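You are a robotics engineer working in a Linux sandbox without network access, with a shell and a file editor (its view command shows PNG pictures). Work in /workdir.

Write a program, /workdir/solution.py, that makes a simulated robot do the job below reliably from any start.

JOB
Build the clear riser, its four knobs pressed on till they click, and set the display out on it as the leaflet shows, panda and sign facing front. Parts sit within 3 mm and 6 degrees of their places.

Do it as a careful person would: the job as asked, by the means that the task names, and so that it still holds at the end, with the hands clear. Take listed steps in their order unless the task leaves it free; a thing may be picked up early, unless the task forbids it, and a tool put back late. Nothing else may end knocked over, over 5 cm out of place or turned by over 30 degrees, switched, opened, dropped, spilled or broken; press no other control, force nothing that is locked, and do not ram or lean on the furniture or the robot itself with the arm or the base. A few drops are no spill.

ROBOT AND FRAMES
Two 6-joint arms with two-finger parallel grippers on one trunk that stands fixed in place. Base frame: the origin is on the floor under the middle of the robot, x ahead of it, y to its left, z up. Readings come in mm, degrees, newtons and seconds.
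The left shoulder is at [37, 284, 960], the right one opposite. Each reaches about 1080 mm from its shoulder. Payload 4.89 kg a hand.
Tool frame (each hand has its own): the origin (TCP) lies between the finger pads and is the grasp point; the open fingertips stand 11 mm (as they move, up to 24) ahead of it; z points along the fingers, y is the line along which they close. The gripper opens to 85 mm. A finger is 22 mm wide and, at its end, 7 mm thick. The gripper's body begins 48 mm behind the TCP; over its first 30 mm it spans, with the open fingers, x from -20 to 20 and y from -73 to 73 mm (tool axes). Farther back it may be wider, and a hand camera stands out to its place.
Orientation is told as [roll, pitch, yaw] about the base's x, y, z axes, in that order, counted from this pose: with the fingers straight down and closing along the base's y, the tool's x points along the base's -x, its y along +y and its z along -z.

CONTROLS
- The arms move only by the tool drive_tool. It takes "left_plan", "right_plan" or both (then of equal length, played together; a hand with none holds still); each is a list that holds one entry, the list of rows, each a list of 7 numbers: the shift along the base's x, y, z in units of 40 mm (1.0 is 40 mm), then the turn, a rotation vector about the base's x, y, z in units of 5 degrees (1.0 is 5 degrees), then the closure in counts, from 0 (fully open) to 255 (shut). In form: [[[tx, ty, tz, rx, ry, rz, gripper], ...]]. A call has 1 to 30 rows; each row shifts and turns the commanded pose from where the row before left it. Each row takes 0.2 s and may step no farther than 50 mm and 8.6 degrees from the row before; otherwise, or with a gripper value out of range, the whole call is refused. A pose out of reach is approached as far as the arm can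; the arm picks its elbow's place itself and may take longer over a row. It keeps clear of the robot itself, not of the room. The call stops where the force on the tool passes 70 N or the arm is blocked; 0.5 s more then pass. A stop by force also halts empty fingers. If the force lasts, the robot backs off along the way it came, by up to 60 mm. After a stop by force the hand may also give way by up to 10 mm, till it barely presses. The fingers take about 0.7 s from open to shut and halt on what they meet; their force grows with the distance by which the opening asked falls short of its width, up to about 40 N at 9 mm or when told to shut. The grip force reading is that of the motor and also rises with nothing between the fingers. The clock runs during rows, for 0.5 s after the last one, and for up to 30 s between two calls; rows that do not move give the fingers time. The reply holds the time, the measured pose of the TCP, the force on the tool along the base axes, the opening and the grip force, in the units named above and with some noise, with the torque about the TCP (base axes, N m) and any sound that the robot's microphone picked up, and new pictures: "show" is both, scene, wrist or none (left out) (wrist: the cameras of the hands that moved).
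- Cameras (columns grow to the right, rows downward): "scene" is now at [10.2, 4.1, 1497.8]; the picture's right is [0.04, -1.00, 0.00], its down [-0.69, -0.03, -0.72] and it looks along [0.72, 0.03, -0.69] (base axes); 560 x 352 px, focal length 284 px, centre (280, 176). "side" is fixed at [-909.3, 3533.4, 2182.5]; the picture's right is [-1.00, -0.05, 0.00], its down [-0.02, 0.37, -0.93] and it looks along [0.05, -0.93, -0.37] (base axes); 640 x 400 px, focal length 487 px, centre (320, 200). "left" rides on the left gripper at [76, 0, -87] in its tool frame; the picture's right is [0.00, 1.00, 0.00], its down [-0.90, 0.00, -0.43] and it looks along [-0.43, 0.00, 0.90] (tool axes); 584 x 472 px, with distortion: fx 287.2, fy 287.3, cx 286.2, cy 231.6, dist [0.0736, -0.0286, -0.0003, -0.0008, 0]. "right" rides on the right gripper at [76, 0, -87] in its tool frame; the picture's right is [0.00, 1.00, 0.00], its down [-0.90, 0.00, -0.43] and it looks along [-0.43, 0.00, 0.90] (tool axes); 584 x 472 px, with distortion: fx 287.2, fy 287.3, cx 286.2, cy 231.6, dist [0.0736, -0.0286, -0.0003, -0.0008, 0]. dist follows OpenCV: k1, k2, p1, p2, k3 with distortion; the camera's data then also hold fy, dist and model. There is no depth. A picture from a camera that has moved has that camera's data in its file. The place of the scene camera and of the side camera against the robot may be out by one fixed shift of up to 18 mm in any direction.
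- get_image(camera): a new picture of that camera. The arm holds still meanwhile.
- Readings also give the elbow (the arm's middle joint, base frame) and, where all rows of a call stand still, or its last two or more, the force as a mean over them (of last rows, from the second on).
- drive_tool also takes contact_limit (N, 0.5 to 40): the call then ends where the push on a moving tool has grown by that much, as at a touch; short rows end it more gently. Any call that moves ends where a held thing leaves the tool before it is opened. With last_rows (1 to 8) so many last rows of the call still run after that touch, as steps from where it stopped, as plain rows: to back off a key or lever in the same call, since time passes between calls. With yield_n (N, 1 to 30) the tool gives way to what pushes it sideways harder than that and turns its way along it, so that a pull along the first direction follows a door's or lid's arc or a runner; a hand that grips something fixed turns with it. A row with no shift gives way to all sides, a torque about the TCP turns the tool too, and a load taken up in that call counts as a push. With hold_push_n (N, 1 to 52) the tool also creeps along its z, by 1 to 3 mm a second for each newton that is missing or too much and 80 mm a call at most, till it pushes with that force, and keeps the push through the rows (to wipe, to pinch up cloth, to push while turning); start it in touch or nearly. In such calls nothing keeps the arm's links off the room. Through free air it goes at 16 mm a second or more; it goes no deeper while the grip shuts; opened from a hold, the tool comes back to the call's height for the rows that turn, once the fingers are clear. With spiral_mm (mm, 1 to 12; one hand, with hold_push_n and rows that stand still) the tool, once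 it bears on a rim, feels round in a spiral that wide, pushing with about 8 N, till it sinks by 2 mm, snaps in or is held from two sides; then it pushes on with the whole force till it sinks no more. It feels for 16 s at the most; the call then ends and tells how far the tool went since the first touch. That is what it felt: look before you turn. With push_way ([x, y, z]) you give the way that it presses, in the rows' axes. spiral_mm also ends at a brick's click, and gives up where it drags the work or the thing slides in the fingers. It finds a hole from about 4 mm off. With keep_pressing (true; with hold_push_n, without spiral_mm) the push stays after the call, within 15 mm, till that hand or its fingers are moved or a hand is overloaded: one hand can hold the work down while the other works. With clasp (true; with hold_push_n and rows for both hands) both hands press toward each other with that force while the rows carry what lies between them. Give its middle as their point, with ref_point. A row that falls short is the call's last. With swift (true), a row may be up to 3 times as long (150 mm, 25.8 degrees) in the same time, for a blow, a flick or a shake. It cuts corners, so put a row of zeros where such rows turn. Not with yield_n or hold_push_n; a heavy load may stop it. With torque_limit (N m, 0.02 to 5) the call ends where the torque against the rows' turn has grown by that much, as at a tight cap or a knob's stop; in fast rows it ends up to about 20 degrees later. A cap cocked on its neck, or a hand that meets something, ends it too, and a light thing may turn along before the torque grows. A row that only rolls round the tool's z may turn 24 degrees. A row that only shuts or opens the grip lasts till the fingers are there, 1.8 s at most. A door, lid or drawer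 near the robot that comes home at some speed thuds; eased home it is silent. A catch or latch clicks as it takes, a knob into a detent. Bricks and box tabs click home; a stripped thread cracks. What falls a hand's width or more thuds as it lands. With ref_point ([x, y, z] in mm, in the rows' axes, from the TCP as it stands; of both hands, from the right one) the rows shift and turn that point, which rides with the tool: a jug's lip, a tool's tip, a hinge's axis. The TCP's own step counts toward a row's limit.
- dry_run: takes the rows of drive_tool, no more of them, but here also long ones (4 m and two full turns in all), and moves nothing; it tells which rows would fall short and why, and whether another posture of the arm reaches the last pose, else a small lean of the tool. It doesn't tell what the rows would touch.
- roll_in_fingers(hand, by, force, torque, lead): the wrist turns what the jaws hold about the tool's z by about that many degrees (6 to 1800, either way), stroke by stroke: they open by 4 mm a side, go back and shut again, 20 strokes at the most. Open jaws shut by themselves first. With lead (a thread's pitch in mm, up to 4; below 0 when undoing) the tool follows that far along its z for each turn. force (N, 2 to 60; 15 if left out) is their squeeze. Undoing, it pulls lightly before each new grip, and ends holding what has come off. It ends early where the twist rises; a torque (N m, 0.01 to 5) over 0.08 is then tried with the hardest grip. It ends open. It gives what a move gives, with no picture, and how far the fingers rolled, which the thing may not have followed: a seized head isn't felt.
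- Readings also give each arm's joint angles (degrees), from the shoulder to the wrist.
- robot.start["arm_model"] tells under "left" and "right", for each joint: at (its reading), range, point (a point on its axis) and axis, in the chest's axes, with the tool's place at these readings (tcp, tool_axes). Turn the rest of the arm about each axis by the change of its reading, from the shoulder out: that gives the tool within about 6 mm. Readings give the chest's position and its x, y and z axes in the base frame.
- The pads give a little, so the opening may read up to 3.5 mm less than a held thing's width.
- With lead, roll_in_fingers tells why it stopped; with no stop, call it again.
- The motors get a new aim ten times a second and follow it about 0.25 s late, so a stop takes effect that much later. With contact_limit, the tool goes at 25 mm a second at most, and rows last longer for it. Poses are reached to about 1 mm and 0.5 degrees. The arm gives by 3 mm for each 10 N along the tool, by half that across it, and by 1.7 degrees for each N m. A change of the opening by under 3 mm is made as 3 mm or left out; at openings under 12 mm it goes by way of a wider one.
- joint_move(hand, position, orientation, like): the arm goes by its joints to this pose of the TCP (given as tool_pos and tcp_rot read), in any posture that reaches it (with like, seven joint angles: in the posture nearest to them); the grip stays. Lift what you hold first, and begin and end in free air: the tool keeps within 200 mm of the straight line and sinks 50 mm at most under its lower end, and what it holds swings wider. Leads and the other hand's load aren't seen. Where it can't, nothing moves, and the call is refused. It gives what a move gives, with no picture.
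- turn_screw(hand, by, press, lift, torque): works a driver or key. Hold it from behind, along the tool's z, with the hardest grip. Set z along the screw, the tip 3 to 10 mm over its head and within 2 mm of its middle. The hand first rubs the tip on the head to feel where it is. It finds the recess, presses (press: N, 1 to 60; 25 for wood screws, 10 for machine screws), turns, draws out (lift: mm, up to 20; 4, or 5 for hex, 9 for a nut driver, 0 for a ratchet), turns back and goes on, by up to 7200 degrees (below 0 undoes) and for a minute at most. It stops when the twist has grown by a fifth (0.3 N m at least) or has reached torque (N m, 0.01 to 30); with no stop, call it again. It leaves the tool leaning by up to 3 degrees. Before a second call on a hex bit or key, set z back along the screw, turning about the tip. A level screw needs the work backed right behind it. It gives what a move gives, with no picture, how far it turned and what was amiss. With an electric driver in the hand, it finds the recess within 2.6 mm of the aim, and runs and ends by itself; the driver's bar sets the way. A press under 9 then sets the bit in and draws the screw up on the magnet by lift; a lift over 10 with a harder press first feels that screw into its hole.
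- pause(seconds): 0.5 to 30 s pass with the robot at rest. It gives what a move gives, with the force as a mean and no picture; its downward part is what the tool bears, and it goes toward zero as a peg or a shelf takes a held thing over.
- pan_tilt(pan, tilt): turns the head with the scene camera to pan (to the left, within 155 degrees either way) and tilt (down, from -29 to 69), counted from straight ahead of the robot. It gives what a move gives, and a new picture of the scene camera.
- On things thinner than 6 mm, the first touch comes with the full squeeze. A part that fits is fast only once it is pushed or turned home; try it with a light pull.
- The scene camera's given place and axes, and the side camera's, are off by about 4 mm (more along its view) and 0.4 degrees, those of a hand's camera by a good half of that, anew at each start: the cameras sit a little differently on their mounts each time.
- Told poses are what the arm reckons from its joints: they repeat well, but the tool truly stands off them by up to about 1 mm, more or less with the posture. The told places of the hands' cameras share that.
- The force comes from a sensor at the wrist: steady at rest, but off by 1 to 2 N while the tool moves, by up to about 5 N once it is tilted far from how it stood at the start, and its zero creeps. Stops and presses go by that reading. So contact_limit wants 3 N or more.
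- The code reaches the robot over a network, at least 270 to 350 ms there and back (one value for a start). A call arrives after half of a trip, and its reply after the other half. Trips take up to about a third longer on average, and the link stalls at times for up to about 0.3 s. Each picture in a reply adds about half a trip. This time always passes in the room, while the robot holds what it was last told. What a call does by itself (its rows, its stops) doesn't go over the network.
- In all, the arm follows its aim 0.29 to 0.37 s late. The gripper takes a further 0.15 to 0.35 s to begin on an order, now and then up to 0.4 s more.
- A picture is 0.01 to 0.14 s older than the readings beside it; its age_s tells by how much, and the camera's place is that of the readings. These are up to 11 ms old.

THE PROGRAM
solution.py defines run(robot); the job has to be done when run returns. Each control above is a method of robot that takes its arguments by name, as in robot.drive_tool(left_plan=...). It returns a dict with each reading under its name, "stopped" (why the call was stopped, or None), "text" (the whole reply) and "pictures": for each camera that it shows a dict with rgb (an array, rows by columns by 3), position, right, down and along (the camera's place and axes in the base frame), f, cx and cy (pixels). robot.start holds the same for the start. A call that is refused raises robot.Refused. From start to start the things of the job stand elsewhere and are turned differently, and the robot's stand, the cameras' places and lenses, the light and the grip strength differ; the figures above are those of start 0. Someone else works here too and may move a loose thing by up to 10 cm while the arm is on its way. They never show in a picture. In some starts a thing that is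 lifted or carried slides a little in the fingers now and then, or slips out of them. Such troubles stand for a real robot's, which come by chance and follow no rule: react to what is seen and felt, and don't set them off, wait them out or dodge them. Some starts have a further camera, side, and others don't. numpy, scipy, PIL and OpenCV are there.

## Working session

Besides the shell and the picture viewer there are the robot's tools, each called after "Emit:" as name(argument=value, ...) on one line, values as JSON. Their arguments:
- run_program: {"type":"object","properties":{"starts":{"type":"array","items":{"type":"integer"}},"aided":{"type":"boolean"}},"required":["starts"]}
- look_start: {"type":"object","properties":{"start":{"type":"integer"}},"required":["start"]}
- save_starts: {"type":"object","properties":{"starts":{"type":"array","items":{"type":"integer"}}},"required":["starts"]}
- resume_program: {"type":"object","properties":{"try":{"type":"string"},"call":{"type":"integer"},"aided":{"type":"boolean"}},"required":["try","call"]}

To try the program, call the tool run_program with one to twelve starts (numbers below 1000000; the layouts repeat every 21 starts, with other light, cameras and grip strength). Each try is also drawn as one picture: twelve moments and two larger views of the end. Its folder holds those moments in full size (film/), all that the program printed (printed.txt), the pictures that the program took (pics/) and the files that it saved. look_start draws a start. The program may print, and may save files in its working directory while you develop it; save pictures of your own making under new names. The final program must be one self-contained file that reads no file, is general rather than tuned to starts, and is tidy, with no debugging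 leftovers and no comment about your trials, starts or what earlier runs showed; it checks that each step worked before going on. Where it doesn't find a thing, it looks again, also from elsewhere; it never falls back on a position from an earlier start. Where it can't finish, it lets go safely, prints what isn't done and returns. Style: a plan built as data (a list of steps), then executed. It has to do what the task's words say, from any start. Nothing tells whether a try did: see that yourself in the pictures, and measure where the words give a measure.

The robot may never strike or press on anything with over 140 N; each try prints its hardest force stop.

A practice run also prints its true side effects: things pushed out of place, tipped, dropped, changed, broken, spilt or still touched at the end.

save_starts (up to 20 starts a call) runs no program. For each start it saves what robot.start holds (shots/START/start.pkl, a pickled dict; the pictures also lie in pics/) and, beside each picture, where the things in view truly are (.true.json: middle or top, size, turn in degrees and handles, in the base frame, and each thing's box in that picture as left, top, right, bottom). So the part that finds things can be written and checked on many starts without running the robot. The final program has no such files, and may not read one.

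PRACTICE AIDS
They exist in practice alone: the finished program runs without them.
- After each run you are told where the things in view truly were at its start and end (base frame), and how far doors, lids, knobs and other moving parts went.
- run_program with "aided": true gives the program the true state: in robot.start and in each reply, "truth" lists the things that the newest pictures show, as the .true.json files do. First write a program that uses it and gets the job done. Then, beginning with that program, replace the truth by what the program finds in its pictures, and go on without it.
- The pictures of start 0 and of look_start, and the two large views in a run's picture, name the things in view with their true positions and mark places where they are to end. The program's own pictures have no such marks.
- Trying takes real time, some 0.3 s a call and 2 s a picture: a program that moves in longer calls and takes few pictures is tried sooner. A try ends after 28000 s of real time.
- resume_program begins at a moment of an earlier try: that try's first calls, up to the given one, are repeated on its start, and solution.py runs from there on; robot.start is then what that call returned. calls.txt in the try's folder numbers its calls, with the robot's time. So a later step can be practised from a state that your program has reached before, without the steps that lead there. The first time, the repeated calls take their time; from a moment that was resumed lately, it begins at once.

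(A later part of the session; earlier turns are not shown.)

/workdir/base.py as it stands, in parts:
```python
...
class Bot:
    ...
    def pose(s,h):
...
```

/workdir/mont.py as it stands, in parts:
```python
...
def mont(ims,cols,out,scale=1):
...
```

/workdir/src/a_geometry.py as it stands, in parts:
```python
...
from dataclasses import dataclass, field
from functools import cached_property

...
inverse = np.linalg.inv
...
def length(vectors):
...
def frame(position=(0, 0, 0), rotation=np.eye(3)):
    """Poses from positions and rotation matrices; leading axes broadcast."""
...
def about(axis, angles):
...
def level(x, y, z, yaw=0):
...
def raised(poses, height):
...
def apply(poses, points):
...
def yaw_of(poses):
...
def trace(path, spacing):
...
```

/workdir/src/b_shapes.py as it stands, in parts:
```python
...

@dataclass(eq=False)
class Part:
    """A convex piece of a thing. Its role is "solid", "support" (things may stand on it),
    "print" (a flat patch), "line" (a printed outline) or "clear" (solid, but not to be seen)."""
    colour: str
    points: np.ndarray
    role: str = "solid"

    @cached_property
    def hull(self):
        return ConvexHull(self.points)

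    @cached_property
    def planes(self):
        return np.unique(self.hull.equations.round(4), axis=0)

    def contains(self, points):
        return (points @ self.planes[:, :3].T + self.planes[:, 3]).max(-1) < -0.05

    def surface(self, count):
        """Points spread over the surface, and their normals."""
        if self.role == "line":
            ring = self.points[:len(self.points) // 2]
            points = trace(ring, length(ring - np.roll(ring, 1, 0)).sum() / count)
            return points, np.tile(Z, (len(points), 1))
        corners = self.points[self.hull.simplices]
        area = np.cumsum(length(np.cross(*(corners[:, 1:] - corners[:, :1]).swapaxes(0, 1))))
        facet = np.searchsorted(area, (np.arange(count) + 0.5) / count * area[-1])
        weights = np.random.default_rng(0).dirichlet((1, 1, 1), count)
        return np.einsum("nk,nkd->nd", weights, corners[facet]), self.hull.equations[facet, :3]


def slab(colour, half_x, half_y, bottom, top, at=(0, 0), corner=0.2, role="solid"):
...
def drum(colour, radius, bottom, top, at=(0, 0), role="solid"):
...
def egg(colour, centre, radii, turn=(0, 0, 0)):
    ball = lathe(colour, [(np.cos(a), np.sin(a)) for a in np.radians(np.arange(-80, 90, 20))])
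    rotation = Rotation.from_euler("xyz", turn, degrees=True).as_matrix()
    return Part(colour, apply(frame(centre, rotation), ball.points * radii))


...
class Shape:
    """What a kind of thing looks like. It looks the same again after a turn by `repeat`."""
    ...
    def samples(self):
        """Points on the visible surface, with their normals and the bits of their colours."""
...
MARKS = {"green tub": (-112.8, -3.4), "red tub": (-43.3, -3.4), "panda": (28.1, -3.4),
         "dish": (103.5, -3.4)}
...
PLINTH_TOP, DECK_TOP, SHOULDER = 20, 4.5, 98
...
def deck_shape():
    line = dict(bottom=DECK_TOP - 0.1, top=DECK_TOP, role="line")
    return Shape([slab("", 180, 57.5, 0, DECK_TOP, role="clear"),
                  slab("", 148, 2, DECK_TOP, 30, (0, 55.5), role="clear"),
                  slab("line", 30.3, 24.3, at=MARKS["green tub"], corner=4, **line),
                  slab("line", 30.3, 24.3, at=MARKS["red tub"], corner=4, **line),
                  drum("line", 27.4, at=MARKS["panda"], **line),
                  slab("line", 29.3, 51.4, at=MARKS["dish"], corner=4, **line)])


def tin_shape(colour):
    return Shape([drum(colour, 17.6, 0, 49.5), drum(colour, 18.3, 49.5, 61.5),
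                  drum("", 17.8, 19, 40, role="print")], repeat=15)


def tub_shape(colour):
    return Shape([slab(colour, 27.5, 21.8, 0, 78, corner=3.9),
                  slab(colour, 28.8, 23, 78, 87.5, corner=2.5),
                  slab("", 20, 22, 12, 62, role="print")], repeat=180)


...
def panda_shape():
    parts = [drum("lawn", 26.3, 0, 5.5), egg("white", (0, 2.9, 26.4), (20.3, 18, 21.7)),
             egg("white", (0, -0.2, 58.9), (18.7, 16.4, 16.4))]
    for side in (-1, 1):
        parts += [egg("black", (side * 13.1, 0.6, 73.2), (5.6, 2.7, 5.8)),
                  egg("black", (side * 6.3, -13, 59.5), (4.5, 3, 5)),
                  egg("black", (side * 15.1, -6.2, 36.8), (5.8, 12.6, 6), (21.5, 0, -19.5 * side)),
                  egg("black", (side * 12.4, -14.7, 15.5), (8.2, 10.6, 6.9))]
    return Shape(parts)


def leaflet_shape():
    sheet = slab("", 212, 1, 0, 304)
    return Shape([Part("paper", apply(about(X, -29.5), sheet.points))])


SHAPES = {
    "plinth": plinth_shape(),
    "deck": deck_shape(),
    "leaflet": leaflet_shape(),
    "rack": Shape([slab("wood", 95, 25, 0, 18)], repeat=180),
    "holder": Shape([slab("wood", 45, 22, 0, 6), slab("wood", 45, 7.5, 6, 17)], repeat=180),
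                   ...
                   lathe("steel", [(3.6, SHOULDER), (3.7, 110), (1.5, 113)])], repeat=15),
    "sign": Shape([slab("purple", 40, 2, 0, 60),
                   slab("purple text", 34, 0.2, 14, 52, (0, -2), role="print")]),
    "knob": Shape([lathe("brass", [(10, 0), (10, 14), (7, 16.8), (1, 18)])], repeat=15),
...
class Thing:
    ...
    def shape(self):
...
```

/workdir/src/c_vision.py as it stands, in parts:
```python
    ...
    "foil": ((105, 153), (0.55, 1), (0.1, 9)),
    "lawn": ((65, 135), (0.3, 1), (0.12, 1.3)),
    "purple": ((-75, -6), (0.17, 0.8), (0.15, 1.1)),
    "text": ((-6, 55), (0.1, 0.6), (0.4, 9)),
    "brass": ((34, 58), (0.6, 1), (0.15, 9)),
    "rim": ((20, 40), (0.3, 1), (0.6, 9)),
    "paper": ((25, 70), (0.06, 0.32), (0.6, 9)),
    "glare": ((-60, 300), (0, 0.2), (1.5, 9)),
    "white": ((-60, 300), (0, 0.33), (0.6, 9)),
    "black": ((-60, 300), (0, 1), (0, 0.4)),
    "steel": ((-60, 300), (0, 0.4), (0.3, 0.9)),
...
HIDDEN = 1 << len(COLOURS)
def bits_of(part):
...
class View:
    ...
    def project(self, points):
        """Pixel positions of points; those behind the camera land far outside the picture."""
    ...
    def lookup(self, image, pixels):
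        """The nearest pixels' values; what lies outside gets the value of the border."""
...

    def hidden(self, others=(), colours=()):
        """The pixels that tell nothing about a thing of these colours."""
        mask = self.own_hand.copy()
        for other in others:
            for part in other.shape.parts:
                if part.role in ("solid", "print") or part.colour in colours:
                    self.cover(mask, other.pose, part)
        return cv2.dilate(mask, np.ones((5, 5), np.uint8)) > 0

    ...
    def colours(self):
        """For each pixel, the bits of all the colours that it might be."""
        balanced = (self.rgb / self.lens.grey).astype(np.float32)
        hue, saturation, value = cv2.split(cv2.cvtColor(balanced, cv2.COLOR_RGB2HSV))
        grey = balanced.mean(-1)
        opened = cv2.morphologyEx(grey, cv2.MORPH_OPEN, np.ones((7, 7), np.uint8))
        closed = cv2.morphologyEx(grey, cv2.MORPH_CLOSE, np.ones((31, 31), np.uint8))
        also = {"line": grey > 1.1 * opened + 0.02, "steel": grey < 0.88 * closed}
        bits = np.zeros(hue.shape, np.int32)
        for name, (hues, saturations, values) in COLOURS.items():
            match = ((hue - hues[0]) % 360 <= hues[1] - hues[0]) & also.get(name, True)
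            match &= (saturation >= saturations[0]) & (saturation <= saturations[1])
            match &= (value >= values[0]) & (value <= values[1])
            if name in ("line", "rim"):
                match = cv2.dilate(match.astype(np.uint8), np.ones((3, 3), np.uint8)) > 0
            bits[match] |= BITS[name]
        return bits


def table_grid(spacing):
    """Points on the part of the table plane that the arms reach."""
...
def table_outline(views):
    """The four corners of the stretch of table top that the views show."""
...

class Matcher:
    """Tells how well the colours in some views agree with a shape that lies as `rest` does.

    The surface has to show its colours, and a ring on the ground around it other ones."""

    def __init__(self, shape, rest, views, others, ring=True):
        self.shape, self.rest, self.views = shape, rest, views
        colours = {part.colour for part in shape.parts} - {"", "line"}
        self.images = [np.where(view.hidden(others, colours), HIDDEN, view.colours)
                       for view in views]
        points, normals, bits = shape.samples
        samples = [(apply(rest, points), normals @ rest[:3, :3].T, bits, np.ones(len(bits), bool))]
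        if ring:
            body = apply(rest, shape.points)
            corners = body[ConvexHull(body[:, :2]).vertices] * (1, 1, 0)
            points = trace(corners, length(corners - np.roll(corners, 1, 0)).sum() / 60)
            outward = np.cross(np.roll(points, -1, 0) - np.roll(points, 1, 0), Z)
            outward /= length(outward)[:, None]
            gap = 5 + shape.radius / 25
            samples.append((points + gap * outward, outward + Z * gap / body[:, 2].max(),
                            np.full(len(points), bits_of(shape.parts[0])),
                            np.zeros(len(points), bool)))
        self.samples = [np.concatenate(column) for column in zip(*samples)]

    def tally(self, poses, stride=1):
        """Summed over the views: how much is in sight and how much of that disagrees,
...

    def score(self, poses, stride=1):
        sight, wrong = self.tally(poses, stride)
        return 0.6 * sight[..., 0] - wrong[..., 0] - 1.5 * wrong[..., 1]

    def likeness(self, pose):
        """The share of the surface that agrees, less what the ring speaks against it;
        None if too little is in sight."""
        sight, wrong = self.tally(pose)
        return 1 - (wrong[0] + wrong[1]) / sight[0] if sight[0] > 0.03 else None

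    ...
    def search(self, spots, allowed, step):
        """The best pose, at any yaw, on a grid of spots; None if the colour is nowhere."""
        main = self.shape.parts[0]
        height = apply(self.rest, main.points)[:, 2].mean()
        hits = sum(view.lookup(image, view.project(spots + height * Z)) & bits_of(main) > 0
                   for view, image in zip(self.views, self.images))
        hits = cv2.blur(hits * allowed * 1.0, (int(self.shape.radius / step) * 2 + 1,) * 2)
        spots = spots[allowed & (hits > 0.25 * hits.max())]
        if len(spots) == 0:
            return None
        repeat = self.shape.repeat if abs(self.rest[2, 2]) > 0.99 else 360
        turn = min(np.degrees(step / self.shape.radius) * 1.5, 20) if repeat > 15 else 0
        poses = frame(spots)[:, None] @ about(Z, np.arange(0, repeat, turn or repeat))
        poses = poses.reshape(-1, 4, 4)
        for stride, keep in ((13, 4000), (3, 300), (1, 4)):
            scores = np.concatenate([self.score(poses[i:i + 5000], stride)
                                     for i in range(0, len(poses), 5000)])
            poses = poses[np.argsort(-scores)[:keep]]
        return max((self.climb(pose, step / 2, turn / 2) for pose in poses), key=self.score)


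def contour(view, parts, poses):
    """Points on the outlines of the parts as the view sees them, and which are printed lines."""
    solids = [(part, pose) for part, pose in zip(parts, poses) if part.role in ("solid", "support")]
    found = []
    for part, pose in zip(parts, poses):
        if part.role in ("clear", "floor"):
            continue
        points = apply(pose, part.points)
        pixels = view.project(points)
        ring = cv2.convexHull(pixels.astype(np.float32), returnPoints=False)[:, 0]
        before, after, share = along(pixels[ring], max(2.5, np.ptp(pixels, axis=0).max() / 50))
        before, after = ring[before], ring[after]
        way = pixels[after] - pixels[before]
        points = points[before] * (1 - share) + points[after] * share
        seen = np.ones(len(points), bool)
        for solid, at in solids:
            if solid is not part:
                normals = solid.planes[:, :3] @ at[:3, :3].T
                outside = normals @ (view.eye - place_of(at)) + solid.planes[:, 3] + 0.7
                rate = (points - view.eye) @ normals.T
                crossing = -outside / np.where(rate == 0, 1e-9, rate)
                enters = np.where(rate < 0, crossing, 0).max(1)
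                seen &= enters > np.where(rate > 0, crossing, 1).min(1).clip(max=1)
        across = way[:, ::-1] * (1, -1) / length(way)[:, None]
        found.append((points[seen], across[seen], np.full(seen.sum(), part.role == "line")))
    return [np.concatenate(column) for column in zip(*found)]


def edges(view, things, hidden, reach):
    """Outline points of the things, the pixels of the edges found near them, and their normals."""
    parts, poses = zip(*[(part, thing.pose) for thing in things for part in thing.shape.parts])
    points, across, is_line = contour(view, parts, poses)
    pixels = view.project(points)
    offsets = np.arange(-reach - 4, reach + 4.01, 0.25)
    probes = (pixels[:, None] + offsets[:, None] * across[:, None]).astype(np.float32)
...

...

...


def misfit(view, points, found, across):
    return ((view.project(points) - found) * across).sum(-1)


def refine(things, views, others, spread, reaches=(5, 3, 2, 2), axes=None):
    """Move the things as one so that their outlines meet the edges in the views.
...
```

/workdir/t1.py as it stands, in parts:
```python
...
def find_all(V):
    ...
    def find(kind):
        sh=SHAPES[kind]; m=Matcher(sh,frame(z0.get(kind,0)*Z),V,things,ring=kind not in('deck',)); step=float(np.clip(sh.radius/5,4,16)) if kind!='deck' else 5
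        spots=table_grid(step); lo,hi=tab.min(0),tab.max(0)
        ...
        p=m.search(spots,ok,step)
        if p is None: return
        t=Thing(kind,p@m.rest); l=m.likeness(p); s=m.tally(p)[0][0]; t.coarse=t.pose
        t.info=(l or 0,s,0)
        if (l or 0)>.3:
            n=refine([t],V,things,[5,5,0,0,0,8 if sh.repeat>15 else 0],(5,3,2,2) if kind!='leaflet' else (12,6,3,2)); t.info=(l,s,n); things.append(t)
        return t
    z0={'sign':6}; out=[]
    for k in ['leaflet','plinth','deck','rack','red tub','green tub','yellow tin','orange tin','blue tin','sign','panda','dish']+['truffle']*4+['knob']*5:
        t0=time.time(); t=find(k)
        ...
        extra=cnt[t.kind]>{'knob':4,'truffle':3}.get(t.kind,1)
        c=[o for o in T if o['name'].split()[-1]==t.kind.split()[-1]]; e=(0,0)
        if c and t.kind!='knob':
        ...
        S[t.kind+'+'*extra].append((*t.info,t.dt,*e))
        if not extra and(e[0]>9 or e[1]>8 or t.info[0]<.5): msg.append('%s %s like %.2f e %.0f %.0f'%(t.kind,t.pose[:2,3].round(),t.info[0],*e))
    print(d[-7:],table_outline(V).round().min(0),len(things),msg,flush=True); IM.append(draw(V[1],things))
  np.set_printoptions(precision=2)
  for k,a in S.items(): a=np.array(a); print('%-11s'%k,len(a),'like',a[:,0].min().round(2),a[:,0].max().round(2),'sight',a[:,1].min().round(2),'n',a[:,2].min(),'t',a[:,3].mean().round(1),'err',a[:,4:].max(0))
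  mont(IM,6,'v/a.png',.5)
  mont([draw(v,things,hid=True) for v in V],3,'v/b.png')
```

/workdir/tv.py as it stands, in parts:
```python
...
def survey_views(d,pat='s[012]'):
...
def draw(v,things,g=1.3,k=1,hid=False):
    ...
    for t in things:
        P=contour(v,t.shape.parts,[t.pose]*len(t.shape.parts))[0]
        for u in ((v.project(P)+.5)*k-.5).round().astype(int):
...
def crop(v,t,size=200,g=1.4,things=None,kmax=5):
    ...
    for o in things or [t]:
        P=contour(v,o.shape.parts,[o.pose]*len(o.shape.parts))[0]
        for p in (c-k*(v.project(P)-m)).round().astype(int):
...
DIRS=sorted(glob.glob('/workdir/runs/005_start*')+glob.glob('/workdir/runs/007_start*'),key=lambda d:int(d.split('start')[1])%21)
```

```bash
cd /workdir && python - <<'E'
s=open('src/b_shapes.py').read()
s=s.replace('drum("", 17.8, 19, 40, role="print")','drum("label", 17.8, 19, 40, role="print")').replace('slab("", 20, 22, 12, 62, role="print")','slab("label", 20, 22, 12, 62, role="print")')
s=s.replace('''    return Shape([slab("", 180, 57.5, 0, DECK_TOP, role="clear"),
                  slab("", 148, 2, DECK_TOP, 30, (0, 55.5), role="clear"),
                  slab("line", 30.3, 24.3, at=MARKS["green tub"], corner=4, **line),''','''    return Shape([slab("line", 30.3, 24.3, at=MARKS["green tub"], corner=4, **line),''')
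s=s.replace('''at=MARKS["dish"], corner=4, **line)])''','''at=MARKS["dish"], corner=4, **line),
                  slab("", 180, 57.5, 0, DECK_TOP, role="clear"),
                  slab("", 148, 2, DECK_TOP, 30, (0, 55.5), role="clear")])''')
s=s.replace('''

@dataclass(eq=False)
class Thing:''','''SIGN_IN_HOLDER = frame((0, 0, 6))
SHAPES["sign in holder"] = Shape(
    [Part(part.colour, apply(SIGN_IN_HOLDER, part.points), part.role)
     for part in SHAPES["sign"].parts] + SHAPES["holder"].parts)


@dataclass(eq=False)
class Thing:''')
open('src/b_shapes.py','w').write(s)
s=open('src/c_vision.py').read()
s=s.replace('''    "glare"''','''    "label": ((25, 60), (0.15, 0.62), (0.4, 9)),
    "glare"''')
s=s.replace('"brass": ((34, 58), (0.6, 1), (0.15, 9))','"brass": ((34, 60), (0.45, 1), (0.15, 9))').replace('"rim": ((20, 40), (0.3, 1), (0.6, 9))','"rim": ((18, 42), (0.25, 1), (0.5, 9))')
s=s.replace('''        also = {"line": grey > 1.1 * opened + 0.02, "steel": grey < 0.88 * closed}
''','''        dull = cv2.morphologyEx(saturation, cv2.MORPH_OPEN, np.ones((13, 13), np.uint8))
        also = {"line": grey > 1.1 * opened + 0.02, "steel": grey < 0.88 * closed,
                "rim": saturation > dull + 0.17}
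''')
s=s.replace('''            samples.append((points + gap * outward, outward + Z * gap / body[:, 2].max(),
                            np.full(len(points), bits_of(shape.parts[0])),
                            np.zeros(len(points), bool)))
''','''            top = body[:, 2].max()
            for height, side in ((0, 1), (top, -1)):
                samples.append((points + gap * outward + height * Z, side * outward + Z * gap / top,
                                np.full(len(points), bits_of(shape.parts[0])),
                                np.zeros(len(points), bool)))
''').replace('.sum() / 60)','.sum() / 40)')
s=s.replace('''and a ring on the ground around it other ones''','''and a ring around it other ones''')
open('src/c_vision.py','w').write(s)
s=open('t1.py').read()
s=s.replace("'sign','panda'","'sign in holder','panda'").replace("z0={'sign':6}","z0={}").replace("if o['name'].split()[-1]==t.kind.split()[-1]]","if {'sign in holder':'sign'}.get(t.kind,t.kind).split()[-1] in o['name']]")
s=s.replace("if not extra and(e[0]>9 or e[1]>8 or t.info[0]<.5): msg.append(","if (extra and t.info[0]>.3) or not extra and(e[0]>9 or e[1]>8 or t.info[0]<.5): IM.append(crop(max(V,key=lambda v:Matcher(t.shape,frame(),[v],[]).tally(t.pose)[0][0]),t,150,kmax=3)); msg.append(").replace("; IM.append(draw(V[1],things))","").replace("mont(IM,6,'v/a.png',.5)","mont(IM,10,'v/a.png')")
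open('t1.py','w').write(s)
E
time python t1.py
```

```text
_start0 [ 589. -544.] 20 ['knob [846. 166.] like 0.73 e 0 0']
start22 [ 592. -538.] 20 ['knob [ 810. -544.] like 0.41 e 0 0']
_start2 [ 592. -643.] 20 ['knob [844.  90.] like 0.61 e 0 0']
start24 [ 589. -640.] 20 ['sign in holder [ 745. -318.] like 0.71 e 4 11', 'knob [ 995. -652.] like 0.70 e 0 0']
start25 [ 595. -439.] 20 ['panda [ 719. -375.] like 0.58 e 2 8', 'knob [ 582. -436.] like 0.37 e 0 0']
start26 [ 592. -640.] 20 ['knob [ 828. -203.] like 0.35 e 0 0']
start27 [ 592. -589.] 20 ['knob [ 916. -600.] like 0.59 e 0 0']
start28 [ 589. -538.] 20 ['sign in holder [ 643. -257.] like 0.59 e 7 10', 'knob [ 814. -548.] like 0.49 e 0 0']
start29 [ 589. -541.] 19 ['sign in holder [ 683. -365.] like 0.61 e 7 10', 'panda [ 684. -172.] like 0.54 e 1 14']
_start9 [ 592. -439.] 20 ['sign in holder [ 681. -234.] like 0.63 e 6 12', 'knob [ 582. -437.] like 0.37 e 0 0']
start31 [ 592. -637.] 20 ['sign in holder [ 749. -446.] like 0.70 e 13 2', 'knob [ 994. -649.] like 0.72 e 0 0']
start32 [ 589. -538.] 20 ['sign in holder [ 700. -368.] like 0.64 e 12 5', 'knob [1157. -548.] like 0.62 e 0 0']
start33 [ 592. -538.] 19 ['panda [1057. -237.] like 0.51 e 397 107', 'knob [ 808. -550.] like 0.39 e 0 0']
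start13 [ 589. -538.] 19 []
start35 [ 592. -538.] 19 ['sign in holder [ 672. -361.] like 0.63 e 7 13']
start36 [ 589. -541.] 20 ['sign in holder [ 807. -245.] like 0.73 e 9 13', 'knob [ 815. -551.] like 0.56 e 0 0']
start16 [ 589. -541.] 20 ['knob [1147.  145.] like 0.59 e 0 0']
start18 [ 589. -436.] 20 ['knob [ 571. -432.] like 0.42 e 0 0']
leaflet     18 like 0.69 0.79 sight 0.49 n 78.0 t 1.0 err [0. 0.]
plinth      18 like 0.73 0.85 sight 0.93 n 568.0 t 0.9 err [7.49 0.8 ]
deck        18 like 0.78 0.99 sight 2.25 n 259.0 t 13.4 err [5.62 1.31]
rack        18 like 0.87 0.92 sight 0.72 n 123.0 t 0.4 err [0. 0.]
red tub     18 like 0.59 0.98 sight 0.13 n 95.0 t 0.2 err [4.73 2.67]
green tub   18 like 0.52 0.83 sight 0.29 n 121.0 t 0.2 err [6.13 7.67]
yellow tin  18 like 0.74 0.98 sight 0.22 n 60.0 t 0.2 err [4.33 0.  ]
orange tin  18 like 0.62 0.87 sight 0.18 n 76.0 t 0.1 err [5.45 0.  ]
blue tin    18 like 0.63 0.86 sight 0.19 n 60.0 t 0.2 err [5.07 0.  ]
sign in holder 18 like 0.55 0.73 sight 0.33 n 100.0 t 0.3 err [13.02 12.99]
panda       18 like 0.51 0.66 sight 0.36 n 15.0 t 0.5 err [396.85 107.32]
dish        18 like 0.8 0.98 sight 0.92 n 74.0 t 0.4 err [4.71 1.09]
truffle     53 like 0.62 0.81 sight 0.17 n 18.0 t 0.1 err [5.86 0.  ]
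knob        72 like 0.56 0.84 sight 0.44 n 24.0 t 0.2 err [0. 0.]
knob+       18 like 0.0 0.73 sight 0.0 n 0.0 t 0.2 err [0. 0.]
truffle+    1 like 0.0 0.0 sight 0.0 n 0.0 t 0.1 err [3.16 0.  ]
real	5m52.733s
user	6m13.462s
sys	0m4.890s
```

View /workdir/v/a.png

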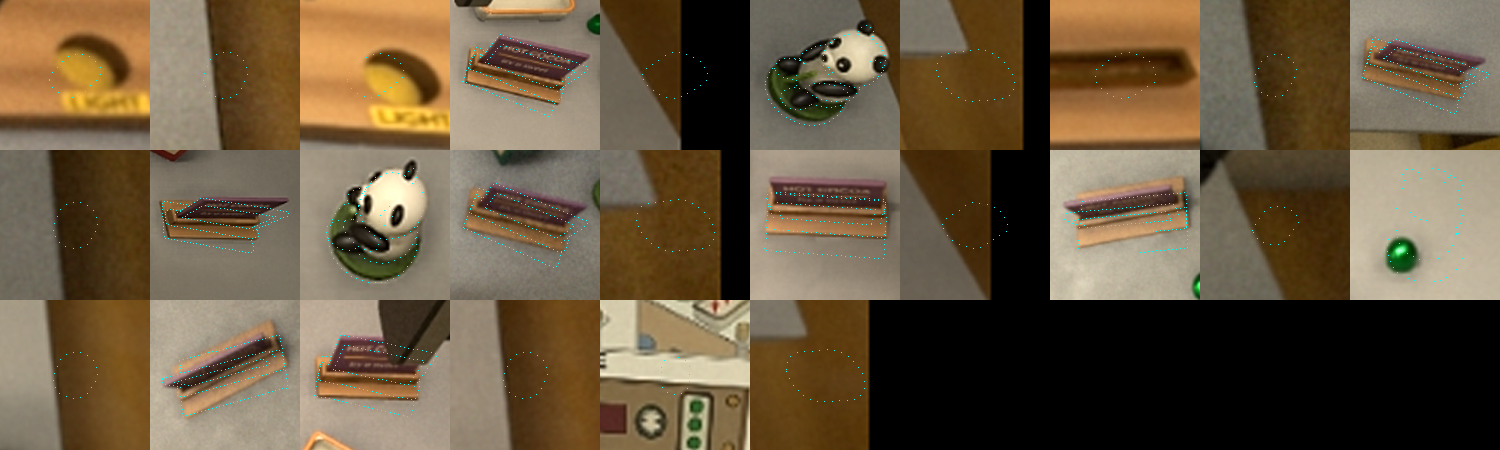

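```bash
cd /workdir && cat > t3.py <<'E'
from tv import *
from collections import defaultdict
S=defaultdict(list)
def hsv(v,P):
    u=v.project(P); ok=~v.lookup(v.hidden(),u); c=(v.lookup(v.rgb,u)/v.lens.grey).astype(np.float32)[ok]
    return c
for d in DIRS:
    V,L=survey_views(d); T={t['name']:t for v in V for t in v.truth}
    for name,kind,z in(('cocoa sign','sign',746),('panda ornament','panda',740)):
        if name not in T: continue
        o=T[name]
        for v in V:
            t=Thing(kind,level(*o['centre'][:2],z,o['yaw']))
            if not 20<v.project(t.centre)[1]<260 or not 20<v.project(t.centre)[0]<560: continue
            refine([t],[v],[],[3,3,0,0,0,0],(4,3,2))
            if kind=='sign':
                for k,P,n in(('face',[[x,-2,z] for x in range(-32,33,4) for z in range(18,54,3)],-Y),('back',[[x,2,z] for x in range(-32,33,4) for z in range(18,54,3)],Y),('top',[[x,0,60] for x in range(-32,33,4)],Z)):
                    e=v.eye-t.centre
                    if (t.pose[:3,:3]@n)@e/length(e)>.2: S[k].append(hsv(v,apply(t.pose,P)))
            else:
                for k,P in(('head',[[x,y,64] for x in(-3,0,3) for y in(-3,0,3)]),('ear',[[x,.6,74] for x in(-13,13)])): S[k].append(hsv(v,apply(t.pose,P)))
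                P,N,B=t.shape.samples; e=v.eye-t.centre; f=(N@t.pose[:3,:3].T)@e/length(e)>.6
                for k in('lawn','white','black'): S[k].append(hsv(v,apply(t.pose,P[f&(B==BITS[k])])))
for k,c in S.items():
    c=np.vstack(c); h=cv2.cvtColor(c[None],cv2.COLOR_RGB2HSV)[0]; H=(h[:,0]+90)%360-90; q=[3,10,30,50,70,90,97]
    print('%-6s'%k,len(c),'H',np.percentile(H,q).round(),'S',np.percentile(h[:,1]*100,q).round(),'V',np.percentile(h[:,2]*100,q).round())
E
python t3.py
```

```text
face   2856 H [-18. -10.   2.   7.  11.  15.  18.] S [25. 29. 33. 36. 40. 44. 50.] V [28. 33. 39. 45. 54. 62. 67.]
top    509 H [-58. -44. -35. -31. -25. -15.  -7.] S [ 6. 10. 19. 24. 29. 34. 39.] V [ 38.  43.  60.  70.  83.  96. 102.]
head   318 H [35. 36. 40. 42. 44. 48. 99.] S [ 4.  6.  7.  9. 11. 14. 17.] V [ 87. 112. 134. 142. 152. 162. 170.]
ear    70 H [26. 33. 35. 38. 40. 43. 47.] S [13. 15. 22. 26. 30. 39. 43.] V [17. 18. 22. 25. 28. 32. 34.]
lawn   764 H [32. 37. 42. 49. 75. 81. 84.] S [ 9. 12. 18. 27. 44. 60. 68.] V [ 13.  19.  35.  47.  65. 121. 137.]
white  488 H [33. 36. 39. 42. 44. 47. 50.] S [ 6.  7. 11. 14. 17. 22. 35.] V [ 29.  51.  87. 115. 130. 148. 164.]
black  535 H [24. 32. 38. 41. 45. 64. 77.] S [ 5.  8. 15. 24. 35. 47. 58.] V [  9.  13.  21.  28.  45. 128. 147.]
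```

```bash
cd /workdir
python - <<'E'
s=open('src/b_shapes.py').read()
s=s.replace('''    def surface(self, count):''','''    def crossed(self, starts, ways, first, last):
        """Whether the lines start + t * way pass through the part, for t from first to last."""
        outside = starts @ self.planes[:, :3].T + self.planes[:, 3] + 0.6
        rate = ways @ self.planes[:, :3].T + 1e-9
        crossing = -outside / rate
        enters = np.where(rate < 0, crossing, first).max(-1).clip(min=first)
        return enters < np.where(rate > 0, crossing, last).min(-1).clip(max=last)

    def surface(self, count):''')
s=s.replace('''    @cached_property
    def samples(self):''','''    @cached_property
    def solids(self):
        return [part for part in self.parts if part.role in ("solid", "support")]

    @cached_property
    def samples(self):''')
s=s.replace('''Shape([slab("purple", 40, 2, 0, 60),
                   slab("purple text", 34, 0.2, 14, 52, (0, -2), role="print")])''','''Shape([slab("purple", 40, 2, 0, 60)])''')
s=s.replace('egg("white"','egg("paper glare"')
s=s.replace('''     for part in SHAPES["sign"].parts] + SHAPES["holder"].parts)''','''     for part in SHAPES["sign"].parts] + SHAPES["holder"].parts, repeat=180)''')
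open('src/b_shapes.py','w').write(s)
s=open('src/c_vision.py').read()
s=s.replace('''    "purple": ((-75, -6), (0.17, 0.8), (0.15, 1.1)),
    "text": ((-6, 55), (0.1, 0.6), (0.4, 9)),
''','''    "purple": ((-75, 20), (0.13, 0.6), (0.15, 1.1)),
''').replace('''    "white": ((-60, 300), (0, 0.33), (0.6, 9)),
''','').replace('"lawn": ((65, 135), (0.3, 1)','"lawn": ((58, 110), (0.3, 1)').replace('"paper": ((25, 70), (0.06, 0.32), (0.6, 9))','"paper": ((25, 70), (0.055, 0.32), (0.5, 9))')
a=s.index('class Matcher'); b=s.index('    def score(')
s=s[:a]+'''def sky():
    """Directions spread evenly over the upper half of a sphere."""
    height, angle = (np.arange(130) + 0.5) / 130, np.arange(130) * np.pi * (3 - 5 ** 0.5)
    return np.c_[np.c_[np.cos(angle), np.sin(angle)] * np.sqrt(1 - height ** 2)[:, None], height]


SKY = sky()
RESTS = {"upright": frame(), "on its side": about(Y, 90), "on its back": about(X, -90),
         "on its face": about(X, 90), "upside down": about(X, 180)}


@cache
def template(shape, rest):
    """The shape resting on level ground: its pose, sample points on its surface and on rings
    around it, their colours, which are on the surface, and their weights from each direction."""
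    turn = RESTS[rest]
    pose = raised(turn, -apply(turn, shape.points)[:, 2].min())
    if rest != "upright":
        pose[:2, 3] -= apply(turn, [shape.middle])[0, :2]
    points, normals, bits = shape.samples
    body = apply(pose, shape.points)
    corners = body[ConvexHull(body[:, :2]).vertices] * (1, 1, 0)
    ring = trace(corners, length(corners - np.roll(corners, 1, 0)).sum() / 40)
    outward = np.cross(np.roll(ring, -1, 0) - np.roll(ring, 1, 0), Z)
    ring += outward / length(outward)[:, None] * (5 + shape.radius / 25)
    ring = np.vstack([ring, ring + body[:, 2].max() * Z])[:len(ring) * 2 * bool(shape.solids)]
    ways = SKY @ turn[:3, :3]
    weights, ring_weights = (ways @ normals.T).clip(min=0), np.ones((len(ways), len(ring)))
    for part in shape.solids:
        weights *= ~part.crossed(points, ways[:, None], 0, 1e3)
        ring_weights *= ~part.crossed(apply(inverse(pose), ring), ways[:, None], -1e3, 1e3)
    return (pose, np.vstack([apply(pose, points), ring]),
            np.r_[bits, np.full(len(ring), bits_of(shape.parts[0]))],
            np.arange(len(points) + len(ring)) < len(points), np.c_[weights, ring_weights])


class Matcher:
    """Tells how well the colours in some views agree with a shape at rest on given spots.

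    The surface has to show its colours, and the rings around it other ones."""

    def __init__(self, shape, views, others, rest="upright"):
        self.shape, self.views = shape, views
        self.rest, *self.samples, self.weights = template(shape, rest)
        colours = {part.colour for part in shape.parts} - {"", "line"}
        self.images = [np.where(view.hidden(others, colours), HIDDEN, view.colours)
                       for view in views]

    def tally(self, poses, stride=1):
        """Summed over the views: how much is in sight and how much of that disagrees,
        each for the surface and for the rings."""
        points, bits, surface = (column[::stride] for column in self.samples)
        world = apply(poses, points).astype(np.float32)
        middle = apply(poses, [points.mean(0)])[..., 0, :]
        groups = np.c_[surface, ~surface] / len(points)
        sight, wrong = np.zeros((2,) + poses.shape[:-2] + (2,))
        for view, image in zip(self.views, self.images):
            way = np.einsum("...i,...ij->...j", view.eye - middle, poses[..., :3, :3])
            found = view.lookup(image, view.project(world))
            weight = self.weights[:, ::stride][(way @ SKY.T).argmax(-1)] * (found != HIDDEN)
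            sight += weight @ groups
            wrong += (weight * ((found & bits > 0) != surface)) @ groups
        return sight, wrong

'''+s[b:]
s=s.replace('- 1.5 * wrong[..., 1]','- wrong[..., 1]').replace('what the ring speaks','what the rings speak')
s=s.replace('''        hits = cv2.blur(hits * allowed * 1.0, (int(self.shape.radius / step) * 2 + 1,) * 2)
        spots = spots[allowed & (hits > 0.25 * hits.max())]
''','''        hits = cv2.GaussianBlur(hits * allowed * 1.0, (0, 0), self.shape.radius / step / 2.5)
        spots = spots[allowed & (hits > 0.15 * hits.max())]
        spots = spots[np.argsort(-hits[allowed & (hits > 0.15 * hits.max())])[:1200]]
''')
a=s.index('def contour'); b=s.index('def misfit')
t=s[a:b]
t=t.replace('''def contour(view, parts, poses):
    """Points on the outlines of the parts as the view sees them, and which are printed lines."""
    solids = [(part, pose) for part, pose in zip(parts, poses) if part.role in ("solid", "support")]
    found = []
    for part, pose in zip(parts, poses):
        if part.role in ("clear", "floor"):
            continue
''','''def contour(view, things):
    """Points on the outlines of the things as the view sees them, the outlines' normals in the
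    picture, and which of the points are on printed lines."""
    found = []
    for part, pose in [(part, thing.pose) for thing in things for part in thing.shape.parts]:
        if part.role in ("clear", "floor"):
            continue
''')
i=t.index('        for solid, at in solids'); j=t.index('        across = way')
t=t[:i]+'''        for thing in things:
            local = apply(inverse(thing.pose), np.vstack([view.eye, points]))
            for solid in thing.shape.solids:
                seen &= ~solid.crossed(local[0], local[1:] - local[0], 0, 1)
'''+t[j:]
t=t.replace('''    parts, poses = zip(*[(part, thing.pose) for thing in things for part in thing.shape.parts])
    points, across, is_line = contour(view, parts, poses)''','''    points, across, is_line = contour(view, things)''')
s=s[:a]+t+s[b:]
open('src/c_vision.py','w').write(s)
s=open('src/a_geometry.py').read().replace('import cached_property','import cache, cached_property'); open('src/a_geometry.py','w').write(s)
s=open('tv.py').read().replace('contour(v,t.shape.parts,[t.pose]*len(t.shape.parts))','contour(v,[t])').replace('contour(v,o.shape.parts,[o.pose]*len(o.shape.parts))','contour(v,[o])'); open('tv.py','w').write(s)
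s=open('t1.py').read()
s=s.replace("Matcher(sh,frame(z0.get(kind,0)*Z),V,things,ring=kind not in('deck',))","Matcher(sh,V,things)").replace("Matcher(t.shape,frame(),[v],[])","Matcher(t.shape,[v],[])").replace("        if p is None: return\n","        if p is None or (p[:2,3]<lo).any() or (p[:2,3]>hi).any(): return\n")
open('t1.py','w').write(s)
E
export OMP_NUM_THREADS=1; time python t1.py | grep -v '\[\]'
```

```text
_start0 [ 589. -544.] 20 ['deck [1176.  260.] like 0.65 e 526 26', 'knob [846. 166.] like 0.73 e 0 0']
start22 [ 592. -538.] 19 ['deck [1153.  229.] like 0.57 e 506 117']
_start2 [ 592. -643.] 20 ['knob [848.  79.] like 0.81 e 0 0']
start25 [ 595. -439.] 20 ['deck [1156.  445.] like 0.62 e 602 175', 'knob [1077.  399.] like 0.60 e 0 0']
start26 [ 592. -640.] 19 ['deck [1157.  197.] like 0.56 e 525 21', 'sign in holder [1128.  165.] like 0.72 e 689 20']
start27 [ 592. -589.] 19 ['deck [1155.  230.] like 0.66 e 558 91']
start29 [ 589. -541.] 19 ['deck [1145.  345.] like 0.62 e 548 173', 'sign in holder [1104.  261.] like 0.59 e 751 43', 'panda [ 685. -174.] like 0.69 e 2 23']
_start9 [ 592. -439.] 19 ['deck [1145.  327.] like 0.60 e 500 174', 'yellow tin [1103.  271.] like 0.37 e 218 0']
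start31 [ 592. -637.] 19 ['green tub [ 660. -308.] like 0.50 e 2 0']
start32 [ 589. -538.] 20 ['deck [1155.  305.] like 0.55 e 553 131', 'knob [1051.  304.] like 0.30 e 0 0']
start35 [ 592. -538.] 19 ['deck [1132.  355.] like 0.64 e 548 177', 'sign in holder [1093.  292.] like 0.61 e 770 50']
start36 [ 589. -541.] 19 ['deck [1144.  265.] like 0.50 e 495 72']
start16 [ 589. -541.] 20 ['deck [1158.  167.] like 0.65 e 496 95', 'knob [1050.  220.] like 0.35 e 0 0']
leaflet     18 like 0.65 0.76 sight 0.5 n 23.0 t 1.0 err [0. 0.]
plinth      18 like 0.66 0.81 sight 1.01 n 526.0 t 0.8 err [7.51 0.79]
deck        18 like 0.5 0.99 sight 0.48 n 23.0 t 1.4 err [602.49 177.36]
rack        18 like 0.85 0.92 sight 0.77 n 132.0 t 0.3 err [0. 0.]
red tub     18 like 0.53 0.88 sight 0.13 n 96.0 t 0.2 err [4.73 2.7 ]
green tub   18 like 0.5 0.79 sight 0.29 n 121.0 t 0.2 err [6.11 7.53]
yellow tin  18 like 0.37 0.95 sight 0.23 n 63.0 t 0.1 err [218.11   0.  ]
orange tin  18 like 0.58 0.81 sight 0.17 n 76.0 t 0.1 err [5.47 0.  ]
blue tin    18 like 0.54 0.8 sight 0.18 n 58.0 t 0.2 err [5.11 0.  ]
sign in holder 18 like 0.59 0.9 sight 0.26 n 52.0 t 0.2 err [769.8   50.01]
panda       18 like 0.68 0.9 sight 0.26 n 147.0 t 0.4 err [ 5.84 23.34]
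dish        18 like 0.85 0.98 sight 1.31 n 74.0 t 0.3 err [4.72 1.07]
truffle     54 like 0.61 0.81 sight 0.19 n 18.0 t 0.1 err [5.86 0.  ]
knob        72 like 0.54 0.82 sight 0.47 n 24.0 t 0.2 err [0. 0.]
knob+       9 like 0.0 0.81 sight 0.0 n 0.0 t 0.1 err [0. 0.]
truffle+    1 like 0.0 0.0 sight 0.0 n 0.0 t 0.1 err [3.16 0.  ]
real	2m8.016s
user	2m6.962s
sys	0m1.081s
```

```bash
cd /workdir && cat > t4.py <<'E'
from tv import *
IM=[]
for d in DIRS:
    V,L=survey_views(d); tab=table_outline(V); lo,hi=tab.min(0),tab.max(0)
    m=Matcher(SHAPES['leaflet'],V,[]); spots=table_grid(16); ok=((spots[...,:2]>lo)&(spots[...,:2]<hi)).all(-1)
    p=m.search(spots,ok,16); t=Thing('leaflet',p); n=refine([t],V,[],[20,20,0,0,0,8],(12,6,3,2))
    print(d[-2:],p[:2,3].round(),round(yaw_of(p)),t.pose[:2,3].round(),round(yaw_of(t.pose)),n,end=' | ')
    im=draw(V[1],[]); cv2.polylines(im,[cv2.convexHull((np.array([583,471])-V[1].project(apply(t.pose,t.shape.points))).astype(np.int32))],True,(255,255,0),3); IM.append(im[:300])
mont(IM,6,'v/a.png',.4)
E
python t4.py
```

```text
t0 [1100.  282.] -58 [1107.  269.] -55 23 | 22 [1102.  339.] -47 [1102.  326.] -45 50 | t2 [1038.  268.] -86 [1051.  258.] -84 133 | 24 [1038.  210.] -94 [1048.  209.] -91 123 | 25 [1138.  391.] -80 [1159.  391.] -81 29 | 26 [1108.  270.] -56 [1124.  262.] -60 24 | 27 [1090.  353.] -66 [1091.  354.] -67 33 | 28 [1027.  228.] -87 [1036.  227.] -81 123 | 29 [1115.  367.] -67 [1134.  354.] -64 32 | t9 [1106.  339.] -50 [1106.  337.] -48 40 | 31 [1048.  136.] -92 [1057.  132.] -89 134 | 32 [1095.  367.] -68 [1109.  370.] -69 32 | 33 [1048.  324.] -82 [1072.  327.] -88 144 | 13 [1022.  359.] -82 [1033.  361.] -82 101 | 35 [1096.  390.] -65 [1105.  393.] -68 36 | 36 [1121.  357.] -67 [1139.  348.] -67 33 | 16 [1098.  320.]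 -59 [1096.  313.] -58 28 | 18 [1016.  388.] -90 [1031.  389.] -94 76 | 
```

View /workdir/v/a.png

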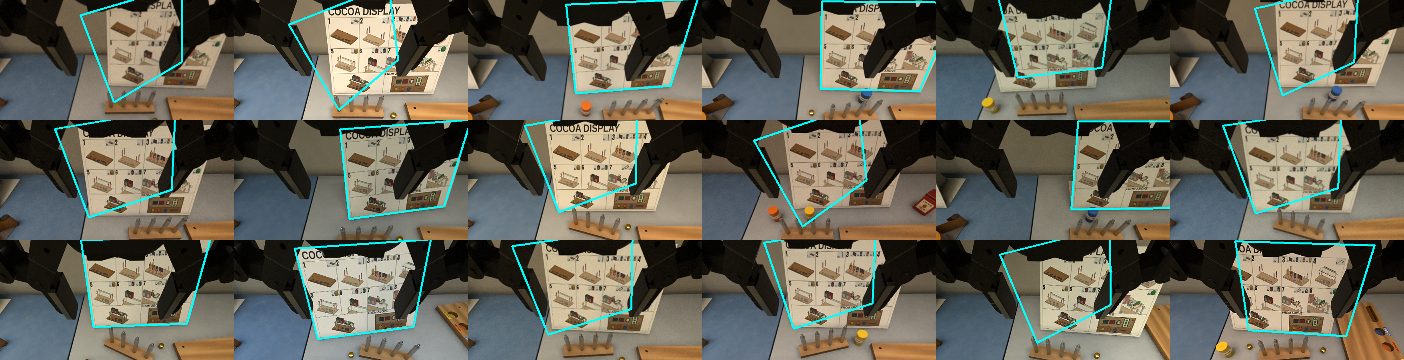

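```bash
cd /workdir && python - <<'E'
s=open('src/b_shapes.py').read()
s=s.replace('''    sheet = slab("", 212, 1, 0, 304)
    return Shape([Part("paper", apply(about(X, -29.5), sheet.points))])''','''    parts = [slab("paper label", 211, 1.1, 1, 70, role="print"), slab("", 212, 0.5, 0, 304)]
    return Shape([part.moved(about(X, -29.5)) for part in parts])''')
s=s.replace('''    def contains(self''','''    def moved(self, pose):
        return Part(self.colour, apply(pose, self.points), self.role)

    def contains(self''')
s=s.replace('''[Part(part.colour, apply(SIGN_IN_HOLDER, part.points), part.role)
     for part in SHAPES["sign"].parts] + SHAPES["holder"].parts, repeat=180)''','''[SHAPES["sign"].parts[0].moved(SIGN_IN_HOLDER), *SHAPES["holder"].parts], repeat=180)''')
s=s.replace('211, 1.1, 1, 70, role="print"), slab("", 212, 0.5,','211, 1.5, 1, 70, role="print"), slab("", 212, 1,')
s=s.replace('''    return Part(colour, apply(frame(centre, rotation), ball.points * radii))''','''    return Part(colour, ball.points * radii).moved(frame(centre, rotation))''')
open('src/b_shapes.py','w').write(s)
s=open('src/c_vision.py').read()
s=s.replace('''    ring = np.vstack([ring, ring + body[:, 2].max() * Z])[:len(ring) * 2 * bool(shape.solids)]
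''','''    ring = np.vstack([ring, ring + min(body[:, 2].max(), 90) * Z]) if shape.solids else ring[:0]
''')
open('src/c_vision.py','w').write(s)
s=open('t1.py').read().replace("['leaflet','plinth','deck','rack',","['plinth','rack','leaflet','deck',").replace("[5,5,0,0,0,8 if sh.repeat>15 else 0],(5,3,2,2) if kind!='leaflet' else (12,6,3,2))","[5,5,0,0,0,8 if sh.repeat>15 else 0],(5,3,2,2) if kind!='leaflet' else (8,5,3,2))"); s=s.replace("print(d[-7:],","print(d[-7:],[(t.pose[:2,3].round(),round(yaw_of(t.pose))) for t in things if t.kind=='leaflet'],").replace("table_outline(V).round().min(0),",""); open('t1.py','w').write(s)
E
export OMP_NUM_THREADS=1; time python t1.py | sed 's/array//'
```

```text
_start0 [(([886.,  28.]), -94)] 20 ['knob [1086.  201.] like 0.69 e 0 0']
start22 [(([860.,   6.]), -87)] 20 ['deck [1148.  420.] like 0.49 e 604 69', 'knob [1040.  228.] like 0.57 e 0 0']
_start2 [(([861., -67.]), -94)] 19 ['knob [848.  79.] like 0.81 e 0 0']
start24 [(([865., -60.]), -88)] 19 ['deck [1144.  105.] like 0.69 e 476 40', 'knob [1062.  134.] like 0.59 e 0 0']
start25 [(([864., 143.]), -83)] 20 ['deck [1108.  337.] like 0.62 e 501 52', 'knob [1077.  399.] like 0.60 e 0 0']
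start26 [(([855., -75.]), -89)] 19 ['deck [1139.  147.] like 0.47 e 488 48', 'knob [1101.  206.] like 0.44 e 0 0']
start27 [(([864., -53.]), -86)] 20 ['deck [1155.  217.] like 0.63 e 552 90', 'knob [1104.  182.] like 0.49 e 0 0']
start28 [(([1035.,  227.]), -81)] 19 []
start29 [(([854.,  28.]), -80)] 20 ['deck [1131.  227.] like 0.64 e 483 89', 'panda [ 685. -174.] like 0.69 e 2 23', 'knob [1070.  274.] like 0.50 e 0 0']
_start9 [(([840., 143.]), -81)] 19 []
start31 [(([867., -95.]), -92)] 19 ['deck [1140.  215.] like 0.48 e 536 73', 'green tub [ 660. -308.] like 0.50 e 2 0', 'truffle [1090. -240.] like 0.00 e 3 0', 'knob [1069.   65.] like 0.57 e 0 0']
start32 [(([883.,  22.]), -82)] 18 ['knob [1052.  303.] like 0.37 e 0 0']
start33 [(([880.,  12.]), -83)] 20 ['deck [1150.  209.] like 0.65 e 509 92', 'knob [1096.  260.] like 0.60 e 0 0']
start13 [(([1032.,  361.]), -81)] 19 []
start35 [(([844.,  20.]), -80)] 19 ['deck [1149.  260.] like 0.59 e 516 64']
start36 [(([855.,  29.]), -80)] 20 ['deck [1146.  262.] like 0.56 e 496 71', 'green tub [1097.  232.] like 0.37 e 355 70', 'knob [1085.  275.] like 0.59 e 0 0']
start16 [(([1024.,  112.]), -93)] 20 ['knob [1100.  395.] like 0.38 e 0 0']
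start18 [(([1088.,  219.]), -99)] 19 ['deck [1107.  349.] like 0.68 e 423 73']
plinth      18 like 0.66 0.81 sight 1.01 n 526.0 t 0.8 err [7.51 1.45]
rack        18 like 0.85 0.91 sight 0.78 n 132.0 t 0.4 err [0. 0.]
leaflet     18 like 0.77 0.89 sight 0.96 n 53.0 t 1.0 err [0. 0.]
deck        16 like 0.47 0.99 sight 0.58 n 31.0 t 1.4 err [604.37  91.67]
red tub     18 like 0.53 0.88 sight 0.13 n 68.0 t 0.2 err [4.73 2.12]
green tub   17 like 0.37 0.82 sight 0.16 n 32.0 t 0.2 err [354.94  70.03]
yellow tin  18 like 0.75 0.95 sight 0.21 n 66.0 t 0.1 err [4.32 0.  ]
orange tin  18 like 0.58 0.81 sight 0.17 n 76.0 t 0.1 err [5.47 0.  ]
blue tin    18 like 0.6 0.8 sight 0.18 n 58.0 t 0.2 err [6.28 0.  ]
sign in holder 18 like 0.71 0.9 sight 0.26 n 146.0 t 0.3 err [4.24 1.48]
panda       18 like 0.68 0.9 sight 0.26 n 147.0 t 0.4 err [ 5.84 23.34]
dish        18 like 0.88 0.98 sight 0.72 n 53.0 t 0.3 err [4.72 1.07]
truffle     52 like 0.0 0.81 sight 0.02 n 0.0 t 0.1 err [5.86 0.  ]
knob        72 like 0.54 0.84 sight 0.2 n 19.0 t 0.2 err [0. 0.]
knob+       17 like 0.0 0.81 sight 0.0 n 0.0 t 0.2 err [0. 0.]
truffle+    2 like 0.0 0.0 sight 0.0 n 0.0 t 0.1 err [3.16 0.  ]
real	2m8.631s
user	2m7.966s
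sys	0m0.526s
```

```bash
cd /workdir && python - <<'E'
s=open('src/c_vision.py').read()
s=s.replace('''    def hidden(self, others=(), colours=()):
        """The pixels that tell nothing about a thing of these colours."""''','''    def hidden(self, others=(), roles=("solid", "print")):
        """The pixels that show the hand, or the parts of other things that have these roles."""''')
s=s.replace('''if part.role in ("solid", "print") or part.colour in colours:''','''if part.role in roles:''')
s=s.replace('''        colours = {part.colour for part in shape.parts} - {"", "line"}
        self.images = [np.where(view.hidden(others, colours), HIDDEN, view.colours)
                       for view in views]''','''        roles = ("solid", "print", "support") if shape.radius > 90 else ("solid", "print")
        self.images = [np.where(view.hidden(others, roles), HIDDEN, view.colours) for view in views]''')
open('src/c_vision.py','w').write(s)
E
export OMP_NUM_THREADS=1; time python t1.py | sed 's/array//' | cut -c1-200
```

```text
_start0 [(([1067.,  256.]), -92)] 20 ['knob [846. 166.] like 0.73 e 0 0']
start22 [(([1030.,  284.]), -88)] 19 []
_start2 [(([1050.,  259.]), -84)] 20 ['knob [848.  79.] like 0.81 e 0 0']
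start24 [(([1047.,  209.]), -91)] 19 []
start25 [(([1052.,  450.]), -87)] 19 []
start26 [(([1070.,  254.]), -91)] 19 []
start27 [(([1021.,  335.]), -90)] 19 []
start28 [(([1035.,  227.]), -81)] 19 []
start29 [(([1055.,  343.]), -90)] 19 ['panda [ 685. -174.] like 0.69 e 2 23']
_start9 [(([1070.,  318.]), -87)] 19 []
start31 [(([1056.,  139.]), -89)] 19 ['green tub [ 660. -308.] like 0.50 e 2 0']
start32 [(([1040.,  367.]), -91)] 19 []
start33 [(([1079.,  317.]), -85)] 19 []
start13 [(([1032.,  361.]), -81)] 19 []
start35 [(([1045.,  367.]), -94)] 20 ['knob [1160.  226.] like 0.34 e 0 0']
start36 [(([1067.,  344.]), -91)] 19 []
start16 [(([1033.,  275.]), -95)] 20 ['knob [1142.  142.] like 0.57 e 0 0']
start18 [(([1038.,  442.]), -92)] 19 []
plinth      18 like 0.66 0.81 sight 1.01 n 526.0 t 0.8 err [7.51 1.45]
rack        18 like 0.85 0.91 sight 0.78 n 132.0 t 0.4 err [0. 0.]
leaflet     18 like 0.83 0.9 sight 0.87 n 123.0 t 0.8 err [0. 0.]
deck        18 like 0.78 0.99 sight 2.24 n 258.0 t 1.4 err [5.62 1.31]
red tub     18 like 0.53 0.88 sight 0.13 n 96.0 t 0.2 err [4.73 2.7 ]
green tub   18 like 0.5 0.79 sight 0.29 n 121.0 t 0.2 err [6.11 7.53]
yellow tin  18 like 0.75 0.95 sight 0.23 n 50.0 t 0.1 err [4.15 0.  ]
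orange tin  18 like 0.58 0.81 sight 0.17 n 76.0 t 0.1 err [5.47 0.  ]
blue tin    18 like 0.54 0.8 sight 0.18 n 58.0 t 0.2 err [5.11 0.  ]
sign in holder 18 like 0.71 0.9 sight 0.26 n 146.0 t 0.2 err [4.24 1.48]
panda       18 like 0.68 0.9 sight 0.26 n 147.0 t 0.4 err [ 5.84 23.34]
dish        18 like 0.85 0.98 sight 1.31 n 74.0 t 0.3 err [4.72 1.07]
truffle     54 like 0.61 0.81 sight 0.19 n 18.0 t 0.1 err [5.86 0.  ]
knob        72 like 0.54 0.82 sight 0.47 n 24.0 t 0.2 err [0. 0.]
knob+       6 like 0.26 0.81 sight 0.04 n 0.0 t 0.1 err [0. 0.]
truffle+    1 like 0.0 0.0 sight 0.0 n 0.0 t 0.1 err [3.16 0.  ]
real	2m4.604s
user	2m3.162s
sys	0m0.952s
```

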